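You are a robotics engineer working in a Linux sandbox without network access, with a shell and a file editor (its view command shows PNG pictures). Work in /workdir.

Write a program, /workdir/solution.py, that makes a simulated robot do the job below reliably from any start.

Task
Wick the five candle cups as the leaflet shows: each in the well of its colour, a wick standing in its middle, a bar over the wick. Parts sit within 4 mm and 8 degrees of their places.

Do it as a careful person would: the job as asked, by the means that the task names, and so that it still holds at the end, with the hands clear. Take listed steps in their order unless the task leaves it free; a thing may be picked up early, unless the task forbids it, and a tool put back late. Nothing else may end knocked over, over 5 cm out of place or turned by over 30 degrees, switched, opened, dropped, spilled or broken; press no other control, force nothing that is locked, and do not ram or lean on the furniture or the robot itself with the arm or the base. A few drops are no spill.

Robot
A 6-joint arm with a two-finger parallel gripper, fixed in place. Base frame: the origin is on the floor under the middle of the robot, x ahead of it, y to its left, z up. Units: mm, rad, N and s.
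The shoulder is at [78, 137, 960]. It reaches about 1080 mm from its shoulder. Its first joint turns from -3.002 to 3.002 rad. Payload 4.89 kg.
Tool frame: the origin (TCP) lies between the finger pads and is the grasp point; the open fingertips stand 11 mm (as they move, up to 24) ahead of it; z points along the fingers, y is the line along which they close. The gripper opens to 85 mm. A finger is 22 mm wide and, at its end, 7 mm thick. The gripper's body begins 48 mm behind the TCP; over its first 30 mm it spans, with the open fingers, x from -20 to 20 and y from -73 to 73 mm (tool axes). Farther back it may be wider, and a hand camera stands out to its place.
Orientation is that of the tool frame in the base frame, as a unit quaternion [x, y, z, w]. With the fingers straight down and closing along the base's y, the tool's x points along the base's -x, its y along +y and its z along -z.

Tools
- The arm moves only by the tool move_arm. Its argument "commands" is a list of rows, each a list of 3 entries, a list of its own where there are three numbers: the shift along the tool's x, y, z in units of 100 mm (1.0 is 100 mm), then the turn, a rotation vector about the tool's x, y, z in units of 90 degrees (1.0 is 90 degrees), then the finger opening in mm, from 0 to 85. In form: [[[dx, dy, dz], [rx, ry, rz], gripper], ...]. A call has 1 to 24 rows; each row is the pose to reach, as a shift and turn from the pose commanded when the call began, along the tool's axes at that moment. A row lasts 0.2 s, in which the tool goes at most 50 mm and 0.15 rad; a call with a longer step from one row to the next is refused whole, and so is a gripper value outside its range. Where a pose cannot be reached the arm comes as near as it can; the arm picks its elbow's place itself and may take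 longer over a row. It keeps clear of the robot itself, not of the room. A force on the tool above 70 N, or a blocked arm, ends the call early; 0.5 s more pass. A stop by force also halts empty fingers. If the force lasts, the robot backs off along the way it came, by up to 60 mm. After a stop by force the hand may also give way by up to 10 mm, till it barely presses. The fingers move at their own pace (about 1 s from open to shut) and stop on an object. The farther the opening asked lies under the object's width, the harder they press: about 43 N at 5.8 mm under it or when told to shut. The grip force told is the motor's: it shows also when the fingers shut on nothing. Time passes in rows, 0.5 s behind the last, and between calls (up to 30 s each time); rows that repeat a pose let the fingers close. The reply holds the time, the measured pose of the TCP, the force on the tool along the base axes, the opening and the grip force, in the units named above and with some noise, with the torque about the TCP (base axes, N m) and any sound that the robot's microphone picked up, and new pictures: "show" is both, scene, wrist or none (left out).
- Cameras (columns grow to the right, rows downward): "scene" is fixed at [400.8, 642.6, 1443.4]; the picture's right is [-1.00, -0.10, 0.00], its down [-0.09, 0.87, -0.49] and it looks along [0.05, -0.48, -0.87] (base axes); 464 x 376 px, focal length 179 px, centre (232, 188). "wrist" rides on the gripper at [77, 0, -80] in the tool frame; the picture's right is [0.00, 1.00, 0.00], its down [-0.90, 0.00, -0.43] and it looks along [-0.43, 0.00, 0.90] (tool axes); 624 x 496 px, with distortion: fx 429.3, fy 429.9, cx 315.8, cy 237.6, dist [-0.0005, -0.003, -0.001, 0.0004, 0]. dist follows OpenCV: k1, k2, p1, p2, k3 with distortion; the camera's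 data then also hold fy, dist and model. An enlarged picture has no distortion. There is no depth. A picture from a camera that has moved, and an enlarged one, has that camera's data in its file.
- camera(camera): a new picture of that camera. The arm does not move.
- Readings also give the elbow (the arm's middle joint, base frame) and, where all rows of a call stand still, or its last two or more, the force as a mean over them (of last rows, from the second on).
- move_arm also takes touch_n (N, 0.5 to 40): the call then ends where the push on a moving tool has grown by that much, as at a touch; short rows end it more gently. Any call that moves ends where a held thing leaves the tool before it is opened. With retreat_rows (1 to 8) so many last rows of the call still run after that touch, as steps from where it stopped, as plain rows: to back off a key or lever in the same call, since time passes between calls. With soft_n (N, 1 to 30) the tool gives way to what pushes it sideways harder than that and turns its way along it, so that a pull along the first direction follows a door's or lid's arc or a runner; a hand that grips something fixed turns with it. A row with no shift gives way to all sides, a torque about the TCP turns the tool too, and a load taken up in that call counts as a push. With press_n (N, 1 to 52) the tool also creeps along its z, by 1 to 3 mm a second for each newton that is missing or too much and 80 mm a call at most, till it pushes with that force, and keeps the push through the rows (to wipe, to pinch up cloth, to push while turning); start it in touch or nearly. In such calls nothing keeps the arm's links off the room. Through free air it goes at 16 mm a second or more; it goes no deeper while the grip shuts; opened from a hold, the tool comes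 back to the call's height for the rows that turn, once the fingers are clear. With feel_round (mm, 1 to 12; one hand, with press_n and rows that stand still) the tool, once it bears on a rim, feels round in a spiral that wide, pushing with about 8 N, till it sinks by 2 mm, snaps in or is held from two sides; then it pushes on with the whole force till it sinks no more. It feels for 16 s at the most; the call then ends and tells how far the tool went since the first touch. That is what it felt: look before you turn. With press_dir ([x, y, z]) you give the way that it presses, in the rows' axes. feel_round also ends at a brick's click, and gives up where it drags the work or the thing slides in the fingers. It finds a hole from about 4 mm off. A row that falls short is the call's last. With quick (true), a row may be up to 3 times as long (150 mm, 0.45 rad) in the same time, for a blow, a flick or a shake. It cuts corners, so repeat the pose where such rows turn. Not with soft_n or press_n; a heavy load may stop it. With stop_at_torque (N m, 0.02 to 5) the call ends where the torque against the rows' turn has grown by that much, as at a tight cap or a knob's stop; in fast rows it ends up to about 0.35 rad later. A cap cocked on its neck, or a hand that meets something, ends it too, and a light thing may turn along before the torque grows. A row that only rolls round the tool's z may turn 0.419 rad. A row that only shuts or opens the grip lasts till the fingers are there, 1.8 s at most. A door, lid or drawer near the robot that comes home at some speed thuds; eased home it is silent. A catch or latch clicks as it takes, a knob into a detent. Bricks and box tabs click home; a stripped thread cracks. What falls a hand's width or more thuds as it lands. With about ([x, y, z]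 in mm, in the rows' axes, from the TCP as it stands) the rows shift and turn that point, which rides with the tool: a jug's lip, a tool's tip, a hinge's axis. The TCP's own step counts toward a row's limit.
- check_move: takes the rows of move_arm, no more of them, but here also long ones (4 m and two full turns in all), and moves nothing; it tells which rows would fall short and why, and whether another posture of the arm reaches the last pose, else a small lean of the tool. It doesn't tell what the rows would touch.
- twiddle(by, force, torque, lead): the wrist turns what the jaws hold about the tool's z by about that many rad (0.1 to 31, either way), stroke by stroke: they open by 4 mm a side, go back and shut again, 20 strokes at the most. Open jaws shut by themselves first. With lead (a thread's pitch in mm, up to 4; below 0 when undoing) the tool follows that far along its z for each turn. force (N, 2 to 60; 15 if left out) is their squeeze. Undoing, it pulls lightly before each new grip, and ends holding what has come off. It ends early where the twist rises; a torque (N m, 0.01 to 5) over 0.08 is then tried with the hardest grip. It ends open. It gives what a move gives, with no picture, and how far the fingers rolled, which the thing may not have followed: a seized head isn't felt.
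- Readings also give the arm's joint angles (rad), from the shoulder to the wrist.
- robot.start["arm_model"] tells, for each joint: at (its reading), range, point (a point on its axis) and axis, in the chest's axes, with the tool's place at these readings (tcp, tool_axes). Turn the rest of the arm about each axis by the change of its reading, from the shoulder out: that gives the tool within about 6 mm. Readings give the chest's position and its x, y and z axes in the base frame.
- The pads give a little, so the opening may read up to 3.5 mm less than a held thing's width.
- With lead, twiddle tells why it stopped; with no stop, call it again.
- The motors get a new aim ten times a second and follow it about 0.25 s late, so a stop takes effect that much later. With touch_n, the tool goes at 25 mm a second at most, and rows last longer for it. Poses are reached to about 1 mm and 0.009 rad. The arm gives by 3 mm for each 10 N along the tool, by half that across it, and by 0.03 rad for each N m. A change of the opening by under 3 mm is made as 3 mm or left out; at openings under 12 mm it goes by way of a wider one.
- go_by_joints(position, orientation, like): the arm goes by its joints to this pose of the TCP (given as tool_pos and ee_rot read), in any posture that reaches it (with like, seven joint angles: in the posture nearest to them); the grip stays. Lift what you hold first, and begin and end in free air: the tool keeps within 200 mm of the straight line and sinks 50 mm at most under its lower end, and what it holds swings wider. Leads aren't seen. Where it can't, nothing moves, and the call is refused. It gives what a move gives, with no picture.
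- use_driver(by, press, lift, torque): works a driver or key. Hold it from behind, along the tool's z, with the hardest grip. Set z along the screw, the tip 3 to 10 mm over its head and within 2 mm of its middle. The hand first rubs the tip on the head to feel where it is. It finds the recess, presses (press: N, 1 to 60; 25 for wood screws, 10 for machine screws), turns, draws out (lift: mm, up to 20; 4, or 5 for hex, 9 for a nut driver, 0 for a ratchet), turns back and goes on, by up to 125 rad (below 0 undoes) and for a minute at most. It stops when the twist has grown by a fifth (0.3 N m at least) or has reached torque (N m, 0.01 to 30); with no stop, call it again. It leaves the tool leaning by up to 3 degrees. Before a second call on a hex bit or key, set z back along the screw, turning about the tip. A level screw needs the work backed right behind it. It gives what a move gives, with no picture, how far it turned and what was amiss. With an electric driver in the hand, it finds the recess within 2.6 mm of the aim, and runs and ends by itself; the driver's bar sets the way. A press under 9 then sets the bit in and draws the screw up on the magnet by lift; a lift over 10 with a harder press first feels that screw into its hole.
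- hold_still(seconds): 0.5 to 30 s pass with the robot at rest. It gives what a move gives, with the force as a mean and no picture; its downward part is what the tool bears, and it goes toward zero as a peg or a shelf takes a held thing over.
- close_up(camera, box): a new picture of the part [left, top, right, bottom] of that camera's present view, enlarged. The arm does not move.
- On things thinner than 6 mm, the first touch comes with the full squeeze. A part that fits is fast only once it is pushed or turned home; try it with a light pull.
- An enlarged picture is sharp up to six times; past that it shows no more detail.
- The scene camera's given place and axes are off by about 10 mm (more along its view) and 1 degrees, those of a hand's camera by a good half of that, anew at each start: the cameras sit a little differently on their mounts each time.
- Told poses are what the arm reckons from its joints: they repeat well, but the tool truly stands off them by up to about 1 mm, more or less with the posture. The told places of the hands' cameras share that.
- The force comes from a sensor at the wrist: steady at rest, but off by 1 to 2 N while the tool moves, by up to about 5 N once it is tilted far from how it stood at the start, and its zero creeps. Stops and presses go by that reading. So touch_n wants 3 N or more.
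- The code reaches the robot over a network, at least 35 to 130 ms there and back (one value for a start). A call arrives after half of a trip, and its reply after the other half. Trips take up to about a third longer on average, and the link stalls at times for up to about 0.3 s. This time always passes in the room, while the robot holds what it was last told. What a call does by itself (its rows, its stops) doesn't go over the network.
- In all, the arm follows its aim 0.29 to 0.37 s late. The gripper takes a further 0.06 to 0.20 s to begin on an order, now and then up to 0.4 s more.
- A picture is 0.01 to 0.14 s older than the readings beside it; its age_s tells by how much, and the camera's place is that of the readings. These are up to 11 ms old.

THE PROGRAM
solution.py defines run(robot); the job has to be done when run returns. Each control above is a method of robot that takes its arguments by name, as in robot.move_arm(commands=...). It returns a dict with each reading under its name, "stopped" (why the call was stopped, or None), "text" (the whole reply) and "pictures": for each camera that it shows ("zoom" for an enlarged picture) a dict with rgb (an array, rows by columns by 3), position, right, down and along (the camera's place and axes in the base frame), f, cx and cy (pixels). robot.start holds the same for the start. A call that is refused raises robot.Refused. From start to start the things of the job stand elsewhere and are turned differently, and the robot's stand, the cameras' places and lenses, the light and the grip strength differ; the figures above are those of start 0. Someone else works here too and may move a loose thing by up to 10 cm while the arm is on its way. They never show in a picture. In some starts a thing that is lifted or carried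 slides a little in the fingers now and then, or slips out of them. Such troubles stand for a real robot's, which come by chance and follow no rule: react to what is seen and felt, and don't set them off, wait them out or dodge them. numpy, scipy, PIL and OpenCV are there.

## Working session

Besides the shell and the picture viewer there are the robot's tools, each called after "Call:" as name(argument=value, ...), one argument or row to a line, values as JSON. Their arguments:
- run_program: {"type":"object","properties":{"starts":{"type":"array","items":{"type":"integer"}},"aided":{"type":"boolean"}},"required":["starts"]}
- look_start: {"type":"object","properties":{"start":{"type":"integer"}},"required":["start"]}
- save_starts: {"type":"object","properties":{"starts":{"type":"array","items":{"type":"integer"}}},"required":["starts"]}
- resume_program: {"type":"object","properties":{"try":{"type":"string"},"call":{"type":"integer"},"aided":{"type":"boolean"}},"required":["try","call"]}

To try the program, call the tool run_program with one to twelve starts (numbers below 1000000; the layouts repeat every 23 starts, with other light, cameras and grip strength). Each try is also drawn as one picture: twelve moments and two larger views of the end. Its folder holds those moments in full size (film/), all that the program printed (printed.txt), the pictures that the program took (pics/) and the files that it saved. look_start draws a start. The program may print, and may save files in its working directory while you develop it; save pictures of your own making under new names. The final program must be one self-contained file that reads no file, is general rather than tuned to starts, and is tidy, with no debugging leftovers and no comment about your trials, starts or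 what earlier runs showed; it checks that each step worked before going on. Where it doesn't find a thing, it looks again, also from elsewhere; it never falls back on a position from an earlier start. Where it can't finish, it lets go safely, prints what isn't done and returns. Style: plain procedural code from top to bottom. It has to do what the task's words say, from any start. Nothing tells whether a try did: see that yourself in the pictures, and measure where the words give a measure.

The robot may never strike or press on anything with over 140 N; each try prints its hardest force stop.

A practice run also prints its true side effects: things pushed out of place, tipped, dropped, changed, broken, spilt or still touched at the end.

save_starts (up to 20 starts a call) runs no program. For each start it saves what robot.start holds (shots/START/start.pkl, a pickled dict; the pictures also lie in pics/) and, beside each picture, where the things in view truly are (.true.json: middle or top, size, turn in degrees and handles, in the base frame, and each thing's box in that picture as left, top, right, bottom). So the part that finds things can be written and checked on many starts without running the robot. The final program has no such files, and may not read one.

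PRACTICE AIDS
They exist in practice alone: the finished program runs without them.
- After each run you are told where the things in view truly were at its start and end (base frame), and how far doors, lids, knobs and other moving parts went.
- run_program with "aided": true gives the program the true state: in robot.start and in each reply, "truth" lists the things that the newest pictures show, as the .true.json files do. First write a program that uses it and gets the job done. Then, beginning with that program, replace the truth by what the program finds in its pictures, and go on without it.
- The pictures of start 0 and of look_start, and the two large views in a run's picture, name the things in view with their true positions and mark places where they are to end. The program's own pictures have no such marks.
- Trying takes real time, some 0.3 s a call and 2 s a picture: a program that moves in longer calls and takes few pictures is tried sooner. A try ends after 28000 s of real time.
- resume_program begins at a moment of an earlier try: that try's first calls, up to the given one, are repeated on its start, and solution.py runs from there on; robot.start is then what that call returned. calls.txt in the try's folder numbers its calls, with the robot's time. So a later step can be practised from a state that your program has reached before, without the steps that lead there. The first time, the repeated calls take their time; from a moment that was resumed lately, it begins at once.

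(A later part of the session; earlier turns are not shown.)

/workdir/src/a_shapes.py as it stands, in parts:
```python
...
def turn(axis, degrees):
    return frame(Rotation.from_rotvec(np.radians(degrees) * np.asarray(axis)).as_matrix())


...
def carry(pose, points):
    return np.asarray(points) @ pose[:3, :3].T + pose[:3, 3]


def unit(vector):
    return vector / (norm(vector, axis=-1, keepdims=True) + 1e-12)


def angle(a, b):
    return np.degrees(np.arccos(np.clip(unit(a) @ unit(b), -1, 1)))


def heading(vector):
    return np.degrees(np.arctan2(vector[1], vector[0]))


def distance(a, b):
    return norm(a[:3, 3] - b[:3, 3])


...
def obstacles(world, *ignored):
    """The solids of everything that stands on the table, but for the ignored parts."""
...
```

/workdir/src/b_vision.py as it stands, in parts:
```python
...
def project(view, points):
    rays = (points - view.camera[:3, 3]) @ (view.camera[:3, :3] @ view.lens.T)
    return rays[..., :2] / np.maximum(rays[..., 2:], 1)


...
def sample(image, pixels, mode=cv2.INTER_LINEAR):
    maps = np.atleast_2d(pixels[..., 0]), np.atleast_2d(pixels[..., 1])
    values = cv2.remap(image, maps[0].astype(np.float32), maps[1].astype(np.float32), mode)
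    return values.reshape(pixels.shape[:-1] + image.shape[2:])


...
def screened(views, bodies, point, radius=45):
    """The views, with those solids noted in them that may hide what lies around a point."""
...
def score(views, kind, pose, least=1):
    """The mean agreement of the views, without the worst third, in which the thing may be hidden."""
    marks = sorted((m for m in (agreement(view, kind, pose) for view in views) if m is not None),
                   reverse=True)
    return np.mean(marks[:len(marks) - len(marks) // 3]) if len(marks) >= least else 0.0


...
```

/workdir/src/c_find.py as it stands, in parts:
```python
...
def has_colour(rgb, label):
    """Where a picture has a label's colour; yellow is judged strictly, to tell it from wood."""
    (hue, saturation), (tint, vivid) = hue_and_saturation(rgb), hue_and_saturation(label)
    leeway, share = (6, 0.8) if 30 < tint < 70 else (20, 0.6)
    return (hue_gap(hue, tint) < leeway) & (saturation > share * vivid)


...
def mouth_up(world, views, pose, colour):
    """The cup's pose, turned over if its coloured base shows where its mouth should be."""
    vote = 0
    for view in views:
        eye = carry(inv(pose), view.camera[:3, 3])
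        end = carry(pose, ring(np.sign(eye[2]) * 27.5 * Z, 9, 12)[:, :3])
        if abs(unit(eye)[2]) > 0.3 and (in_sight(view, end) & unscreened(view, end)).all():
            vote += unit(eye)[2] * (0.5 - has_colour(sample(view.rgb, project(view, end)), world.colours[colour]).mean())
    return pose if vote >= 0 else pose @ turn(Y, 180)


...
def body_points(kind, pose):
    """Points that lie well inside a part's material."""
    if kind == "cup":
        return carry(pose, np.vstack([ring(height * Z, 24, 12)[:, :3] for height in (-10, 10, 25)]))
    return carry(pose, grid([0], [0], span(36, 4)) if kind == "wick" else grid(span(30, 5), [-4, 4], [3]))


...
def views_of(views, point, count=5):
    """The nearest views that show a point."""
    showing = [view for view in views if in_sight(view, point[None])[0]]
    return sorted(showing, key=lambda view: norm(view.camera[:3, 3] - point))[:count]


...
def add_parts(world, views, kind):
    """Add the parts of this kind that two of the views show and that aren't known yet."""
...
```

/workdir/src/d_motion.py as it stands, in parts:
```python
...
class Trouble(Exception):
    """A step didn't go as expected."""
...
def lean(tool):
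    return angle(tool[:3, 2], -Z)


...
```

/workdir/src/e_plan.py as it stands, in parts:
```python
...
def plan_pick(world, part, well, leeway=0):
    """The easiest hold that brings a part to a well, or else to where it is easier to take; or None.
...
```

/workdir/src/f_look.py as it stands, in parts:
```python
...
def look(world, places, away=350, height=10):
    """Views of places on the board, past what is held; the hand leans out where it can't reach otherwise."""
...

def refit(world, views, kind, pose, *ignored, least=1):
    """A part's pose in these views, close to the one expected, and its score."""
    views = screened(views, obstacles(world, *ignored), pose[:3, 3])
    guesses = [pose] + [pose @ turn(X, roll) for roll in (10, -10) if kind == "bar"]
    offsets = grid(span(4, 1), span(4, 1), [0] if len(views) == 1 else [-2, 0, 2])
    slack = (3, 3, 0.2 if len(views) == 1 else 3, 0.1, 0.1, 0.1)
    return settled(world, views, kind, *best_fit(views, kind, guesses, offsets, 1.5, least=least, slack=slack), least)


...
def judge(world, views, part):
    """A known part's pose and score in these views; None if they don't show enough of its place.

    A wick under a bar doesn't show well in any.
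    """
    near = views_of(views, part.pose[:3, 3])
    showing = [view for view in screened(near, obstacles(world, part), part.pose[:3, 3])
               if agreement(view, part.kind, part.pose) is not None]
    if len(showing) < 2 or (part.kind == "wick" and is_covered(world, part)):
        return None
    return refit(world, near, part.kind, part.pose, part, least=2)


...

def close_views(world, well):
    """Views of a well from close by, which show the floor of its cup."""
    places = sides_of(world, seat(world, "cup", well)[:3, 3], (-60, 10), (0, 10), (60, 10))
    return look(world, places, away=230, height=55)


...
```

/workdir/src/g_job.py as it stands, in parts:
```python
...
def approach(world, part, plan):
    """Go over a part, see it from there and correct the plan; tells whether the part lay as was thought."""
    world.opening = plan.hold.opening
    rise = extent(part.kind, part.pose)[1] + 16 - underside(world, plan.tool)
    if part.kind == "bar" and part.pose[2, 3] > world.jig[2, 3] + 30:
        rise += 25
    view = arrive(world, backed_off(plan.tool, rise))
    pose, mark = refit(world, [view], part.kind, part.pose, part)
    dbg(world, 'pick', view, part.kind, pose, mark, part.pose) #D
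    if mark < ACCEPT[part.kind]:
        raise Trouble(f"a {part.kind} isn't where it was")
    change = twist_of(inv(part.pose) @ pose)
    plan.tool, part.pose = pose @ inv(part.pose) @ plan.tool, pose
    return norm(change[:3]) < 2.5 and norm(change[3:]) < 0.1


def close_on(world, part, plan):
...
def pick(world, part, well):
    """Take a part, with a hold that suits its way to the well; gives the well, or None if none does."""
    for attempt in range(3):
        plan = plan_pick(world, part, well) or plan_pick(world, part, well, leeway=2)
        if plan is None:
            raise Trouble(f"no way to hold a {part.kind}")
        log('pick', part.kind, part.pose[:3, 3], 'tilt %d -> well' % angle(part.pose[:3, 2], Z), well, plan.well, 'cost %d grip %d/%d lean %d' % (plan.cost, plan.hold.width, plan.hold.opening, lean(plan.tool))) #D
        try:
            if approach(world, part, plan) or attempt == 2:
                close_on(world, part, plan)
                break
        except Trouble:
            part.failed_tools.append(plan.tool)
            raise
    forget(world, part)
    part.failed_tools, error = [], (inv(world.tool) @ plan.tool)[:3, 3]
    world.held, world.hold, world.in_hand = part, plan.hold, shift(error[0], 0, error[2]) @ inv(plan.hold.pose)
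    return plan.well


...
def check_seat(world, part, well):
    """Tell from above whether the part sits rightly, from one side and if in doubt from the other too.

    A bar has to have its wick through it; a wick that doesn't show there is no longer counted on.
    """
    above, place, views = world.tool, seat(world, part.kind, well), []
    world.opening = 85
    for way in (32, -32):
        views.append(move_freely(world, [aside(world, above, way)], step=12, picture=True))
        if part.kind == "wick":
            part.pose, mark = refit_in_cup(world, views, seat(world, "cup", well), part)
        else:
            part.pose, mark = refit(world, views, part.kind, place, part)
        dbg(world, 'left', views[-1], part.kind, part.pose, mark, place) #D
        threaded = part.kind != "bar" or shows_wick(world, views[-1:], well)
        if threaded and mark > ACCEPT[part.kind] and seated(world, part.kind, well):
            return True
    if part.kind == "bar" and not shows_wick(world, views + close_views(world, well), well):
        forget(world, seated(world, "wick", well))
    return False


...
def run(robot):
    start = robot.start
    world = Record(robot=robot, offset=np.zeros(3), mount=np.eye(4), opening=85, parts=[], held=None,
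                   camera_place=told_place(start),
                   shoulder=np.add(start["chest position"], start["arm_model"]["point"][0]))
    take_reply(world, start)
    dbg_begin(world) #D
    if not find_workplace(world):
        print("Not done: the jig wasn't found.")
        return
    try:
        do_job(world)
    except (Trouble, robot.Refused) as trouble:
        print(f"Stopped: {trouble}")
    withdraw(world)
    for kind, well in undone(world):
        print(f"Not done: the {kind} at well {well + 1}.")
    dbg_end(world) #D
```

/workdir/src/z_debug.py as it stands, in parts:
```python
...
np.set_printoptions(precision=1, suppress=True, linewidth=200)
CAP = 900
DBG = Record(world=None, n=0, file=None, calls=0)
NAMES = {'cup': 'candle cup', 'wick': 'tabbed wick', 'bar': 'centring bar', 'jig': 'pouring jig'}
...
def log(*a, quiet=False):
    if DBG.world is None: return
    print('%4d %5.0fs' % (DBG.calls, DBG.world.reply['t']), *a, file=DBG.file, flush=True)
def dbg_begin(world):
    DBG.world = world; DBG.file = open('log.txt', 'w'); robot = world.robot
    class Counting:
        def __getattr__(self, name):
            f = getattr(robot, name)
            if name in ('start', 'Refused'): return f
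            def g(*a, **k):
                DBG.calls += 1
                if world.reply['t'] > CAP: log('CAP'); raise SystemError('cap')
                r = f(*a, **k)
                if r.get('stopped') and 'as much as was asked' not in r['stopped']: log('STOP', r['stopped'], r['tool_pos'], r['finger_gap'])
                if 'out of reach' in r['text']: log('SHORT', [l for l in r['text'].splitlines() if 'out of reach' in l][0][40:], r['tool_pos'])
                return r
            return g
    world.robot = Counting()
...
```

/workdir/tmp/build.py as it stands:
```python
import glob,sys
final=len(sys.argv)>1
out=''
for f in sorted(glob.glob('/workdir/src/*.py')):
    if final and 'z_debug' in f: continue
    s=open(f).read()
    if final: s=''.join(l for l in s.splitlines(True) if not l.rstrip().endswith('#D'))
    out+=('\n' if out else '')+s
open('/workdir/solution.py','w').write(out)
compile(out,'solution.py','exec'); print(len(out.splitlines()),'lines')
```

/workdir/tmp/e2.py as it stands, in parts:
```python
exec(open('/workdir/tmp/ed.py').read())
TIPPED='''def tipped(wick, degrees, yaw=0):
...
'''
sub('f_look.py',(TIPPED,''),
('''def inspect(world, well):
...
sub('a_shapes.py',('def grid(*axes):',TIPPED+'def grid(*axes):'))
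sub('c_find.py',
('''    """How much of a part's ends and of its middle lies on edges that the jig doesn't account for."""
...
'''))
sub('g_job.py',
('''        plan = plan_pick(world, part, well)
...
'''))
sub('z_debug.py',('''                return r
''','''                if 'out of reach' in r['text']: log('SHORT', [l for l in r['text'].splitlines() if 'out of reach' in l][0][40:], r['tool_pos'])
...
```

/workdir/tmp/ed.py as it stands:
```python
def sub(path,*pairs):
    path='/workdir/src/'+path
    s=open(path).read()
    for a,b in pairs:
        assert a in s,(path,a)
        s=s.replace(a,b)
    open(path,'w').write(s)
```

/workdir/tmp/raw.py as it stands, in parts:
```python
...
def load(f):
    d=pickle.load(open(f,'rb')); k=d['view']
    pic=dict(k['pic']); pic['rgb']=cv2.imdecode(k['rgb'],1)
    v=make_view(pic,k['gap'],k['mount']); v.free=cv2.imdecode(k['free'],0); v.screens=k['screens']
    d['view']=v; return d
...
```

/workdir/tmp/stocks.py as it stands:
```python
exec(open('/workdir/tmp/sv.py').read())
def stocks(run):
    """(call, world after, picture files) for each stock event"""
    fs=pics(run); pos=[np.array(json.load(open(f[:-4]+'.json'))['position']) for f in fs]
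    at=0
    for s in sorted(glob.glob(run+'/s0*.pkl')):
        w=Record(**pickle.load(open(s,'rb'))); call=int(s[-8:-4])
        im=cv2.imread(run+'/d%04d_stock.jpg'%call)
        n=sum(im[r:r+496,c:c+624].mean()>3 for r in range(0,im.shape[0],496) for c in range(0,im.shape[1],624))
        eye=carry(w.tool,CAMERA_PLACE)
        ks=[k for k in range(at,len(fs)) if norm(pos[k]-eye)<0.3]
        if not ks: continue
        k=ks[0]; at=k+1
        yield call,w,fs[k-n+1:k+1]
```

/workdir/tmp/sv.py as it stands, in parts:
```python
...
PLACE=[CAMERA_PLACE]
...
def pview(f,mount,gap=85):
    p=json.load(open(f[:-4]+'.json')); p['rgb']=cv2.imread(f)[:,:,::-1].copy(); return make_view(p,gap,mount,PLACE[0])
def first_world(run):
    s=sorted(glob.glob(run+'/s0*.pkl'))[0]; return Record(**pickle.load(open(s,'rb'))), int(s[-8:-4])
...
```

View /workdir/tmp/x1.png

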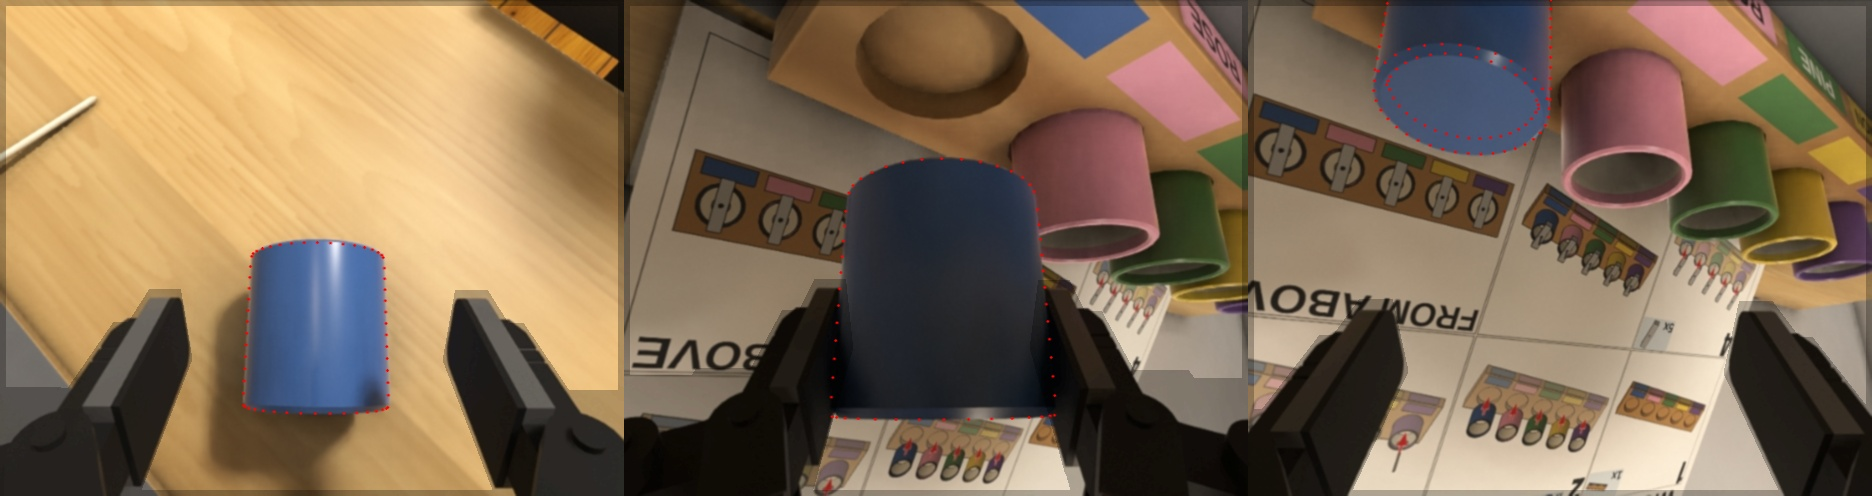

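```bash
cd /workdir; grep -h -B3 'STOP.*left the tool' runs/01[0-7]*/log.txt | grep 'pick [cwb][a-z]* \[\|STOP' | cut -c1-160 | sed 's/: the held thing left the tool; the commanded pose is now the measured one//' | head -70; head -5 runs/016_start66/calls.txt | cut -c1-200; cat runs/016_start66/printed.txt | head; ls runs/016_start66 | head
```

```text
  44   136s pick cup [221.5 556.3 776.8] tilt 0 -> well 0 cost 0 grip 52/70 lean 0
  48   144s STOP stopped in row 5 [225.6, 558.5, 912.7] 44.5
  70   198s pick wick [346.  456.2 789.4] tilt 0 -> well 2 cost 0 grip 3/21 lean 0
  74   206s STOP stopped in row 5 [341.8, 460.5, 950.8] 0.0
  88   240s pick wick [406.1 455.9 789.4] tilt 0 -> well 3 cost 0 grip 3/21 lean 0
  92   247s STOP stopped in row 5 [388.9, 475.6, 951.8] 0.0
 106   281s pick wick [183.4 397.5 780.4] tilt 0 -> well 4 cost 0 grip 3/21 lean 0
 110   288s STOP stopped in row 4 [182.5, 398.2, 950.0] 0.0
  36   126s pick cup [-175.2  415.7  772.6] tilt 13 -> well 3 3 cost 2 grip 52/70 lean 13
  40   135s STOP stopped in row 5 [-190.2, 397.8, 917.3] 45.4
 119   326s pick bar [516.3 656.9 762.5] tilt 2 -> well 1 1 cost 2 grip 16/34 lean 2
 123   336s STOP stopped in row 4 [516.8, 656.8, 892.2] 9.2
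 125   362s pick bar [738.7 664.1 762.1] tilt 1 -> well 2 2 cost 12 grip 16/34 lean 15
 130   373s STOP stopped in row 5 [730.5, 663.0, 892.1] 9.2
 155   449s pick bar [737.8 613.7 762.3] tilt 1 -> well 3 3 cost 7 grip 16/34 lean 15
 159   457s STOP stopped in row 4 [733.0, 615.7, 892.3] 8.0
  87   242s pick wick [405.6 456.9 789.7] tilt 0 -> well 3 3 cost 0 grip 3/21 lean 0
  91   249s STOP stopped in row 5 [381.3, 483.0, 951.4] 0.0
  86   240s pick wick [706.4 457.2 790.7] tilt 0 -> well 3 3 cost 0 grip 3/21 lean 0
  90   247s STOP stopped in row 5 [688.9, 473.9, 951.7] 0.0
 146   395s pick bar [686.5 607.5 762.5] tilt 11 -> well 1 1 cost 9 grip 16/34 lean 7
 151   409s STOP stopped in row 5 [685.5, 606.1, 897.4] 9.6
 156   420s pick bar [681.5 609.1 762.4] tilt 13 -> well 1 1 cost 15 grip 16/34 lean 19
 160   435s STOP stopped in row 6 [632.5, 556.2, 898.4] 9.6
 105   269s pick wick [429.4 375.3 745.8] tilt 94 -> well 4 None cost 56 grip 3/21 lean 49
 110   283s STOP stopped in row 4 [429.5, 359.5, 889.9] 0.0
 127   334s pick wick [343.3 499.  789.1] tilt 0 -> well 4 4 cost 0 grip 3/21 lean 0
 131   340s STOP stopped in row 4 [344.3, 499.3, 950.4] 0.0
 160   407s pick bar [504.2 570.4 762.3] tilt 0 -> well 1 1 cost 2 grip 16/34 lean 0
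 165   417s STOP stopped in row 7 [457.7, 580.7, 893.3] 9.2
  20    84s STOP stopped in row 5 [-198.9, 603.2, 914.1] 45.5
  61   171s pick cup [ 54.3 420.9 773.3] tilt 17 -> well 4 4 cost 2 grip 52/70 lean 3
  65   179s STOP stopped in row 6 [83.2, 466.4, 918.3] 45.5
  94   258s pick wick [629.4 499.5 789.4] tilt 0 -> well 3 3 cost 1 grip 3/21 lean 0
  98   265s STOP stopped in row 5 [626.6, 504.4, 951.4] 0.0
 140   377s pick bar [640.1 612.7 762.4] tilt 1 -> well 1 1 cost 2 grip 16/34 lean 1
 144   386s STOP stopped in row 6 [615.7, 626.2, 892.5] 8.5
1 4.1 s move_arm
2 6.9 s move_arm
3 11.6 s move_arm
4 15.3 s move_arm
5 17.2 s move_arm
t: 327.7
tool_pos: [552.7, 700.7, 950.5]
ee_rot: [-0.573, 0.817, -0.041, -0.057]
force: [-0.6, 0.4, -0.5]
moment: [-0.02, -0.1, 0.03]
finger_gap: 3.1
grasp_force: 27.3
joint angles: [0.817, 1.253, 0.0, 0.033, 1.157, 1.628, -0.403]
elbow: [331.0, 299.0, 1093.0]
out of reach, approached as far as the arm can: row 12 (row 12: joint 3 at its end (1 is at the shoulder); short by 4.0 mm and 0.0 rad)
calls.txt
film
film.png
pics
printed.txt
solution.py
```

```bash
cd /workdir; cp -r src tmp/src_v4; cat tmp/ed.py; python - <<'E'
exec(open('/workdir/tmp/ed.py').read())
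sub('c_find.py',('''            vote += unit(eye)[2] * (0.5 - has_colour(sample(view.rgb, project(view, end)), world.colours[colour]).mean())
    return pose if vote >= 0 else pose @ turn(Y, 180)
''','''            coloured = has_colour(sample(view.rgb, project(view, end)), world.colours[colour]).mean()
            vote += unit(eye)[2] * (0.5 - coloured)
    log('     mouth vote %.2f of %d' % (vote, len(views))) #D
    return pose if vote > -0.1 else pose @ turn(Y, 180)
'''))
sub('f_look.py',('''def refit(world, views, kind, pose, *ignored, least=1):
    """A part's pose in these views, close to the one expected, and its score."""
    views = screened(views, obstacles(world, *ignored), pose[:3, 3])
''','''def refit(world, views, part, pose, least=1):
    """A part's pose in these views, close to the one expected, and its score."""
    kind, views = part.kind, screened(views, obstacles(world, part), pose[:3, 3])
    if kind == "cup":
        pose = mouth_up(world, views, pose, part.colour)
'''),('''refit(world, near, part.kind, part.pose, part, least=2)''','''refit(world, near, part, part.pose, least=2)'''),
('''def close_views(world, well):''','''def look_for_mouth(world, cup):
    """Look along a lying cup from both ends, to tell its mouth from its base."""
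    x, y, _ = carry(inv(world.board), cup.pose[:3, 3])
    views = look(world, [(x, y, heading(way * cup.pose[:3, 2]), -15) for way in (1, -1)], away=280, height=25)
    cup.pose = refit(world, views, cup, cup.pose)[0] if views else cup.pose


def close_views(world, well):'''))
sub('g_job.py',('''refit(world, [view], part.kind, part.pose, part)''','''refit(world, [view], part, part.pose)'''),
('''refit(world, views, part.kind, place, part)''','''refit(world, views, part, place)'''),
('''    plan.tool, part.pose = pose @ inv(part.pose) @ plan.tool, pose
''','''    plan.tool, part.pose = pose @ inv(part.pose) @ plan.tool, pose
    if norm(change[3:]) > 1:
        raise Trouble(f"a {part.kind} lies the other way round")
'''),
('''    for attempt in range(3):
        plan = plan_pick''','''    if part.kind == "cup" and abs(part.pose[2, 2]) < 0.7:
        look_for_mouth(world, part)
    for attempt in range(3):
        plan = plan_pick'''))
E
sed -n '/^def settled/,/^def proof/p' src/c_find.py
```

```text
def sub(path,*pairs):
    path='/workdir/src/'+path
    s=open(path).read()
    for a,b in pairs:
        assert a in s,(path,a)
        s=s.replace(a,b)
    open(path,'w').write(s)
def settled(world, views, kind, pose, mark, least):
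    """A fitted pose and its score, made upright and exact in height if the part is in a seat or stands flat."""
    place = min((seat(world, kind, well) for well in ALL_WELLS), key=lambda place: distance(place, pose))
    if distance(place, pose) < 10:
        tied = best_fit(views, kind, [place], grid(span(2, 1), span(2, 1), [0]), 1.5, least=least, slack=TIED)
        return tied if tied[1] > mark - 0.1 else (pose, mark)
    height = ground(world, pose[:3, 3]) + HALF_HEIGHT[kind]
    if kind != "bar" and abs(pose[2, 3] - height) < 2.5 and angle(pose[:3, 2], Z) < 2.5:
        pose = shift(*pose[:2, 3], height) @ turn(Z, heading(pose[:3, 0]))
    return pose, mark


def proof(world, view, kind, pose):
```

```bash
cd /workdir; python - <<'E'
exec(open('/workdir/tmp/ed.py').read())
sub('c_find.py',('''    if distance(place, pose) < 10:
''','''    if distance(place, pose) < 10 and (kind != "cup" or pose[2, 2] > 0):
'''))
sub('g_job.py',('''    if norm(change[3:]) > 1:
''','''    if norm(change[3:5]) > 1:
'''))
E
cat > tmp/t40.py <<'E'
exec(open('/workdir/tmp/stocks.py').read())
votes=[]
def log(*a,**k):
    if 'mouth vote' in a[0]: votes.append(a[0].split()[2]+'/'+a[0].split()[4])
for run in sys.argv[1:]:
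    out=[]
    for call,w,fs in stocks(run):
        PLACE[0]=w.camera_place
        views=[pview(f,w.mount) for f in fs]
        for p in w.parts:
            if p.kind=='cup':
                near=views_of(views,p.pose[:3,3])
                if len(near)>=2:
                    mouth_up(w,screened(near,obstacles(w,p),p.pose[:3,3]),p.pose,p.colour)
                    if float(votes[-1].split('/')[0])<0.25: out.append('%d:c%d t%d %s'%(call,p.colour,angle(p.pose[:3,2],Z),votes[-1]))
    print(run,len(votes),out); votes.clear()
E
for r in runs/017*; do python tmp/t40.py $r & done; wait
```

```text
runs/017_start42 0 []
runs/017_start66 26 ['117:c2 t0 0.00/3', '117:c3 t0 0.00/2', '131:c0 t0 0.00/3', '131:c1 t0 0.00/3', '131:c3 t0 0.00/4', '131:c4 t0 0.00/3', '151:c2 t0 0.00/3', '151:c3 t0 0.00/2', '151:c4 t0 0.00/3', '200:c0 t0 0.00/3', '200:c1 t0 0.00/3', '200:c2 t0 0.00/4', '200:c3 t0 0.00/4', '200:c4 t0 0.00/3']
runs/017_start89 26 ['119:c2 t0 0.00/3', '119:c3 t0 0.00/2', '133:c1 t0 0.00/4', '133:c3 t0 0.00/4', '133:c4 t0 0.00/3', '184:c2 t0 0.00/3', '184:c3 t0 0.00/2', '184:c4 t0 0.00/3', '197:c0 t0 0.00/3', '197:c1 t0 0.00/4', '197:c2 t0 0.00/4', '197:c3 t0 0.00/4', '197:c4 t0 0.00/3']
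runs/017_start91 28 ['103:c4 t0 0.00/2', '130:c0 t0 0.00/3', '130:c1 t0 0.00/4', '130:c3 t0 0.00/4', '130:c4 t0 0.00/3', '149:c3 t0 0.00/2', '149:c4 t0 0.00/3', '154:c3 t0 0.00/2', '154:c4 t0 0.00/3', '198:c2 t0 0.00/3', '198:c3 t0 0.00/3', '198:c4 t0 0.00/2', '212:c0 t0 0.00/3', '212:c1 t0 0.00/4', '212:c2 t0 0.00/4', '212:c3 t0 0.00/4', '212:c4 t0 0.00/3']
runs/017_start46 25 ['125:c0 t0 0.00/2', '125:c1 t0 0.00/4', '125:c3 t0 0.00/4', '178:c3 t0 0.00/3', '178:c4 t0 0.00/2', '191:c0 t0 0.00/2', '191:c1 t0 0.00/4', '191:c2 t0 0.00/4', '191:c3 t0 0.00/4', '191:c4 t0 0.00/2']
runs/017_start98 24 ['119:c0 t0 0.00/3', '119:c1 t0 0.00/4', '119:c3 t0 0.00/4', '148:c1 t0 0.00/2', '148:c2 t0 0.00/2', '148:c3 t0 0.00/3', '148:c4 t0 0.00/2', '181:c0 t0 0.00/3', '181:c1 t0 0.00/4', '181:c2 t0 0.00/4', '181:c3 t0 0.00/4', '181:c4 t0 0.00/4']
runs/017_start76 23 ['117:c3 t0 0.00/2', '131:c0 t0 0.00/3', '131:c1 t0 0.00/4', '131:c2 t0 0.00/4', '131:c3 t0 0.00/4', '131:c4 t0 0.00/3', '184:c0 t0 0.00/3', '184:c1 t0 0.00/4', '184:c2 t0 0.00/4', '184:c3 t0 0.00/4', '184:c4 t0 0.00/3']
runs/017_start68 31 ['121:c0 t0 0.00/3', '121:c1 t0 0.00/4', '121:c3 t0 0.00/4', '121:c4 t0 0.00/3', '161:c2 t0 0.00/2', '161:c4 t0 0.00/2', '186:c0 t0 0.00/5', '186:c1 t0 0.00/5', '186:c2 t0 0.00/5', '186:c3 t0 0.00/5', '186:c4 t0 0.00/5', '196:c2 t0 0.00/2', '196:c3 t0 0.00/3', '196:c4 t0 0.00/2', '210:c0 t0 0.00/3', '210:c1 t0 0.00/4', '210:c2 t0 0.00/4', '210:c3 t0 0.00/4', '210:c4 t0 0.00/3']
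runs/017_start81 31 ['127:c2 t0 0.00/2', '127:c3 t0 0.00/3', '136:c2 t0 0.00/2', '136:c3 t0 0.00/3', '150:c0 t0 0.00/3', '150:c1 t0 0.00/4', '150:c2 t0 0.00/4', '150:c3 t0 0.00/4', '150:c4 t0 0.00/3', '170:c3 t0 0.00/3', '170:c4 t0 0.00/3', '181:c2 t0 0.00/2', '181:c3 t0 0.00/3', '181:c4 t0 0.00/2', '230:c0 t0 0.00/3', '230:c1 t0 0.00/4', '230:c2 t0 0.00/4', '230:c3 t0 0.00/4', '230:c4 t0 0.00/3']
runs/017_start88 105 ['70:c0 t0 0.00/3', '70:c4 t88 0.00/3', '84:c4 t0 -0.90/2', '87:c4 t0 -1.46/3', '144:c2 t0 0.00/3', '144:c4 t0 -0.66/3', '163:c3 t0 0.00/3', '163:c4 t0 -1.29/3', '166:c3 t0 0.00/3', '166:c4 t0 -0.46/3', '182:c3 t0 0.00/3', '182:c4 t0 -1.29/3', '185:c3 t0 0.00/3', '185:c4 t0 -0.47/3', '192:c2 t0 0.00/3', '192:c4 t0 -0.66/3', '211:c3 t0 0.00/3', '211:c4 t0 -1.29/3', '214:c3 t0 0.00/3', '214:c4 t0 -0.47/3', '230:c3 t0 0.00/3', '230:c4 t0 -1.29/3', '233:c3 t0 0.00/3', '233:c4 t0 -0.46/3', '240:c2 t0 0.00/3', '240:c4 t0 -0.66/3', '257:c0 t0 0.00/5', '257:c1 t0 0.00/5', '257:c4 t0 -1.30/5', '260:c0 t0 0.00/3', '263:c1 t0 0.00/3', '263:c3 t0 0.00/2', '266:c0 t0 0.00/2', '266:c2 t0 0.00/3', '266:c3 t0 0.00/3', '266:c4 t0 -0.79/2', '269:c3 t0 0.00/3', '269:c4 t0 -1.39/3', '272:c4 t0 -1.46/3', '286:c3 t0 0.00/2', '286:c4 t0 -0.83/2', '289:c0 t0 0.00/3', '292:c0 t0 0.00/3', '292:c1 t0 0.00/3', '295:c0 t0 0.00/2', '295:c2 t0 0.00/3', '295:c3 t0 0.00/3', '295:c4 t0 -0.80/2', '298:c3 t0 0.00/3', '298:c4 t0 -1.39/3', '301:c4 t0 -1.46/3', '318:c0 t0 0.00/5', '318:c1 t0 0.00/5', '318:c2 t0 0.00/5', '318:c3 t0 0.00/5', '318:c4 t0 -1.30/5', '321:c0 t0 0.00/3', '324:c0 t0 0.00/3', '324:c1 t0 0.00/3', '327:c0 t0 0.00/2', '327:c2 t0 0.00/3', '327:c3 t0 0.00/3', '327:c4 t0 -0.80/2']
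```

```bash
cd /workdir; python - <<'E'
exec(open('/workdir/tmp/ed.py').read())
sub('z_debug.py',('''                r = f(*a, **k)
''','''                r = staged(world, f, k) if name == 'move_arm' and 'truth' in world.reply else f(*a, **k)
'''),('''def dbg_begin(world):
''','''DROPS = dict(cup=2, wick=2, bar=2)
def staged(world, f, k):
    rows = k['commands']
    if not hasattr(DBG, 'rng'):
        DBG.rng = np.random.default_rng(int(abs(world.reply['tool_pos'][0] * 1000 + world.reply['tool_pos'][1] * 10 + world.shoulder[1] * 7777))); DBG.left = dict(DROPS)
    fresh = world.held and getattr(DBG, 'hold', None) is not world.in_hand and getattr(DBG, 'part', None) is not world.held
    if world.held and 'touch_n' not in k and len(rows) > 8 and fresh:
        DBG.part = world.held
        if DBG.left[world.held.kind] and DBG.rng.random() < 0.5:
            DBG.left[world.held.kind] -= 1
            n = int(DBG.rng.integers(3, 7) if DBG.rng.random() < 0.5 else DBG.rng.integers(3, len(rows) - 1))
            rows = rows[:n] + [[a, b, min(85, world.hold.width + 14)] for a, b, _ in rows[n:n + 2]]
            r = dict(f(commands=rows)); r['stopped'] = 'staged in row %d: the held thing left the tool' % n
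            return r
    return f(**k)
def dbg_start(robot):
    if 'arm_model' in robot.start: return robot.start
    start = dict(robot.camera(camera='wrist')); start['arm_model'] = dict(point=[RESUME]); start['chest position'] = np.zeros(3)
    return start
def dbg_begin(world):
'''),('CAP = 900\n','CAP = 1500\nRESUME = None\n'))
sub('g_job.py',('''    start = robot.start
''','''    start = robot.start
    start = dbg_start(robot) #D
'''))
s=open('/workdir/tmp/build.py').read()
s=s.replace("final=len(sys.argv)>1","final=sys.argv[1:]==['final']").replace("open('/workdir/solution.py','w')","""if sys.argv[1:2]==['resume']:
    import pickle; w=pickle.load(open(sorted(glob.glob(sys.argv[2]+'/s0*.pkl'))[0],'rb')); out=out.replace('RESUME = None','RESUME = %s'%[float(x) for x in w['shoulder']])
open('/workdir/solution.py','w')""")
open('/workdir/tmp/build.py','w').write(s)
E
python tmp/build.py resume runs/017_start88; grep -n '^RESUME' solution.py; rm -rf runs/00* runs/010* runs/011* runs/012*; du -sh runs
```

```text
1807 lines
1739:RESUME = [60.1, -0.2, 960.0]
2.3G	runs
```

Call:
resume_program(
  try="017_start88",
  call=81,
)

```text
start 88: the program ran to its end; ended at 1416 s after 395 calls; force stops 0; side effects: none; picture: runs/018_start88/film.png
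truly, at the start (base frame, mm): pouring jig middle [105.0, 684.0, 762.0], turned 0.0 degrees; candle cup middle [-204.0, 600.0, 776.0], turned 97.0 degrees; centring bar middle [355.0, 570.0, 763.0], turned 0.0 degrees; candle cup middle [145.0, 473.0, 776.0], turned 16.0 degrees; centring bar middle [455.0, 570.0, 763.0], turned 0.0 degrees; candle cup middle [-283.0, 514.0, 776.0], turned -131.0 degrees; centring bar middle [355.0, 620.0, 763.0], turned 0.0 degrees; candle cup middle [-18.0, 567.0, 776.0], turned -88.0 degrees; centring bar middle [483.0, 701.0, 761.0], turned -143.0 degrees; candle cup middle [54.0, 421.0, 773.0], turned 38.0 degrees; centring bar middle [397.0, 680.0, 755.0], turned -80.0 degrees
truly, at the end (base frame, mm): pouring jig middle [105.0, 684.0, 762.0], turned 0.0 degrees; candle cup middle [-39.0, 692.0, 790.0], turned 81.0 degrees; centring bar middle [35.0, 692.0, 820.0], turned 90.0 degrees; candle cup middle [34.0, 692.0, 790.0], turned 56.0 degrees; tabbed wick middle [105.0, 693.0, 809.0], turned -147.0 degrees; centring bar middle [105.0, 692.0, 820.0], turned 90.0 degrees; candle cup middle [105.0, 692.0, 790.0], turned -142.0 degrees; tabbed wick middle [176.0, 692.0, 809.0], turned 29.0 degrees; centring bar middle [-38.0, 692.0, 820.0], turned 90.0 degrees; candle cup middle [176.0, 692.0, 790.0], turned -68.0 degrees; tabbed wick middle [-39.0, 692.0, 809.0], turned 41.0 degrees; centring bar middle [483.0, 702.0, 760.0], turned -144.0 degrees; candle cup middle [248.0, 692.0, 790.0], turned 69.0 degrees; tabbed wick middle [34.0, 692.0, 809.0], turned 40.0 degrees; centring bar middle [177.0, 691.0, 820.0], turned 90.0 degrees; candle leaflet middle [105.0, 845.0, 873.0], turned 0.0 degrees
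Not done: the cup at well 5.
Not done: the wick at well 5.
Not done: the bar at well 5.
end t=1416 undone [('cup', 4), ('wick', 4), ('bar', 4)]
```

```bash
cd /workdir; grep -v 'in cup\|   well' runs/018_start88/log.txt | cut -c1-330 | head -30; ls runs/018_start88/*stock* | head -5
```

```text
  16   261s jig [105.3 683.9 774.2] -0.00493971803005402 board [105.1 585.4 749.2] -0.02359876902749039 mount [-0.5  3.6  6.4]
  16   261s      mouth vote 1.24 of 3
  16   261s      mouth vote 1.54 of 4
  16   261s      mouth vote -1.62 of 5
  16   261s      mouth vote 0.80 of 4
  16   261s      mouth vote 0.83 of 2
  16   261s      mouth vote 1.23 of 3
  16   261s      mouth vote 1.54 of 4
  16   261s      mouth vote -1.58 of 5
  16   261s      mouth vote 1.24 of 5
  16   261s      mouth vote 0.83 of 2
  16   261s      mouth vote 0.80 of 5
  16   261s      mouth vote 1.54 of 4
  16   261s      mouth vote -1.94 of 5
  16   261s parts: c1(34,691,789 t0 0.80) c3(176,691,789 t0 0.78) c2(105,691,789 t0 0.72) c0(-38,691,789 t0 0.68) w(405,456,789 t0 0.83) w(343,465,789 t0 0.82) w(375,511,789 t0 0.77) w(315,511,789 t0 0.76) w(272,382,742 t90 0.59) b(355,570,762 t3 0.85) b(455,570,762 t4 0.77) b(355,621,762 t12 0.74) b(483,701,760 t12 0.69) b(397,
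  33   334s      mouth vote 1.27 of 5
  33   334s      mouth vote -1.68 of 5
  33   334s      mouth vote -1.68 of 5
  33   334s      mouth vote 1.75 of 4
  33   334s      mouth vote 1.75 of 4
  33   334s      mouth vote -1.68 of 5
  33   334s      mouth vote 1.74 of 4
  33   334s      mouth vote 1.64 of 5
  33   334s stock wick [405.4 456.9 789.2] -> [405.4 456.8 789.2] tilt 0.0 mark 0.82
  33   334s stock wick [343.4 465.9 789.2] -> [343.4 465.7 789.2] tilt 0.0 mark 0.81
  33   334s stock wick [375.3 512.  789.2] -> [375.4 511.8 789.2] tilt 0.0 mark 0.76
  33   334s stock wick [315.4 511.9 789.2] -> [315.4 511.8 789.2] tilt 0.0 mark 0.75
  33   334s stock wick [272.9 382.2 742.9] -> [273.  381.5 742.5] tilt 90.5 mark 0.59
  33   334s stock bar [355.4 570.3 762.7] -> [355.4 570.2 762.4] tilt 2.8 mark 0.83
  33   334s stock bar [455.3 570.4 762.3] -> [455.5 570.5 761.9] tilt 4.7 mark 0.78
runs/018_start88/d0016_stock.jpg
runs/018_start88/d0033_stock.jpg
runs/018_start88/d0036_stock.jpg
runs/018_start88/d0039_stock.jpg
runs/018_start88/d0042_stock.jpg
```

```bash
cd /workdir; python - <<'E'
exec(open('/workdir/tmp/ed.py').read())
sub('c_find.py',('for height in (-10, 10, 25)]','for height in (-12, 0, 12)]'))
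E
cat > tmp/t41.py <<'E'
exec(open('/workdir/tmp/stocks.py').read())
run='runs/018_start88'
w,call=first_world(run); PLACE[0]=w.camera_place
allp=sorted(glob.glob(run+'/pics/*_wrist.png')); print(len(allp))
for call,w,fs in stocks(run): break
views=[pview(f,w.mount) for f in fs]
w.parts=[p for p in w.parts if p.kind!='cup']
add_parts(w,views,'cup')
for p in w.parts:
    if p.kind=='cup': print(p.colour,p.pose[:3,3],angle(p.pose[:3,2],Z),p.mark)
cup=[p for p in w.parts if p.colour==4][0]
t=time.time(); plan=plan_pick(w,cup,4); print(time.time()-t)
print(plan.cost,plan.well,lean(plan.tool),lean(plan.goal@plan.hold.pose),plan.goal)
pickle.dump(vars(w),open('tmp/w_upside.pkl','wb'))
E
python tmp/t41.py
```

```text
340
4 [248.4 692.2 788.7] 179.37700437342525 0.8037527286710435
1 [ 34.1 691.7 789.7] 0.04292182793715825 0.8019949814544696
3 [176.6 691.7 789.7] 0.05948888919983622 0.7758457398920943
2 [105.2 691.6 789.7] 0.07389145060390584 0.7157865094186645
0 [-38.4 691.2 789.7] 0.11396345335560576 0.6787286212202067
1.3819501399993896
42.35229864509729 None 45.58581526750795 45.00000000011461 [[ -0.   -0.    1.  165.1]
 [  0.   -1.   -0.  500.3]
 [  1.    0.    0.  775.9]
 [  0.    0.    0.    1. ]]
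```

```bash
cd /workdir; python tmp/build.py resume runs/017_start88; rm -rf runs/018_start88/pics
```

```text
1807 lines
```

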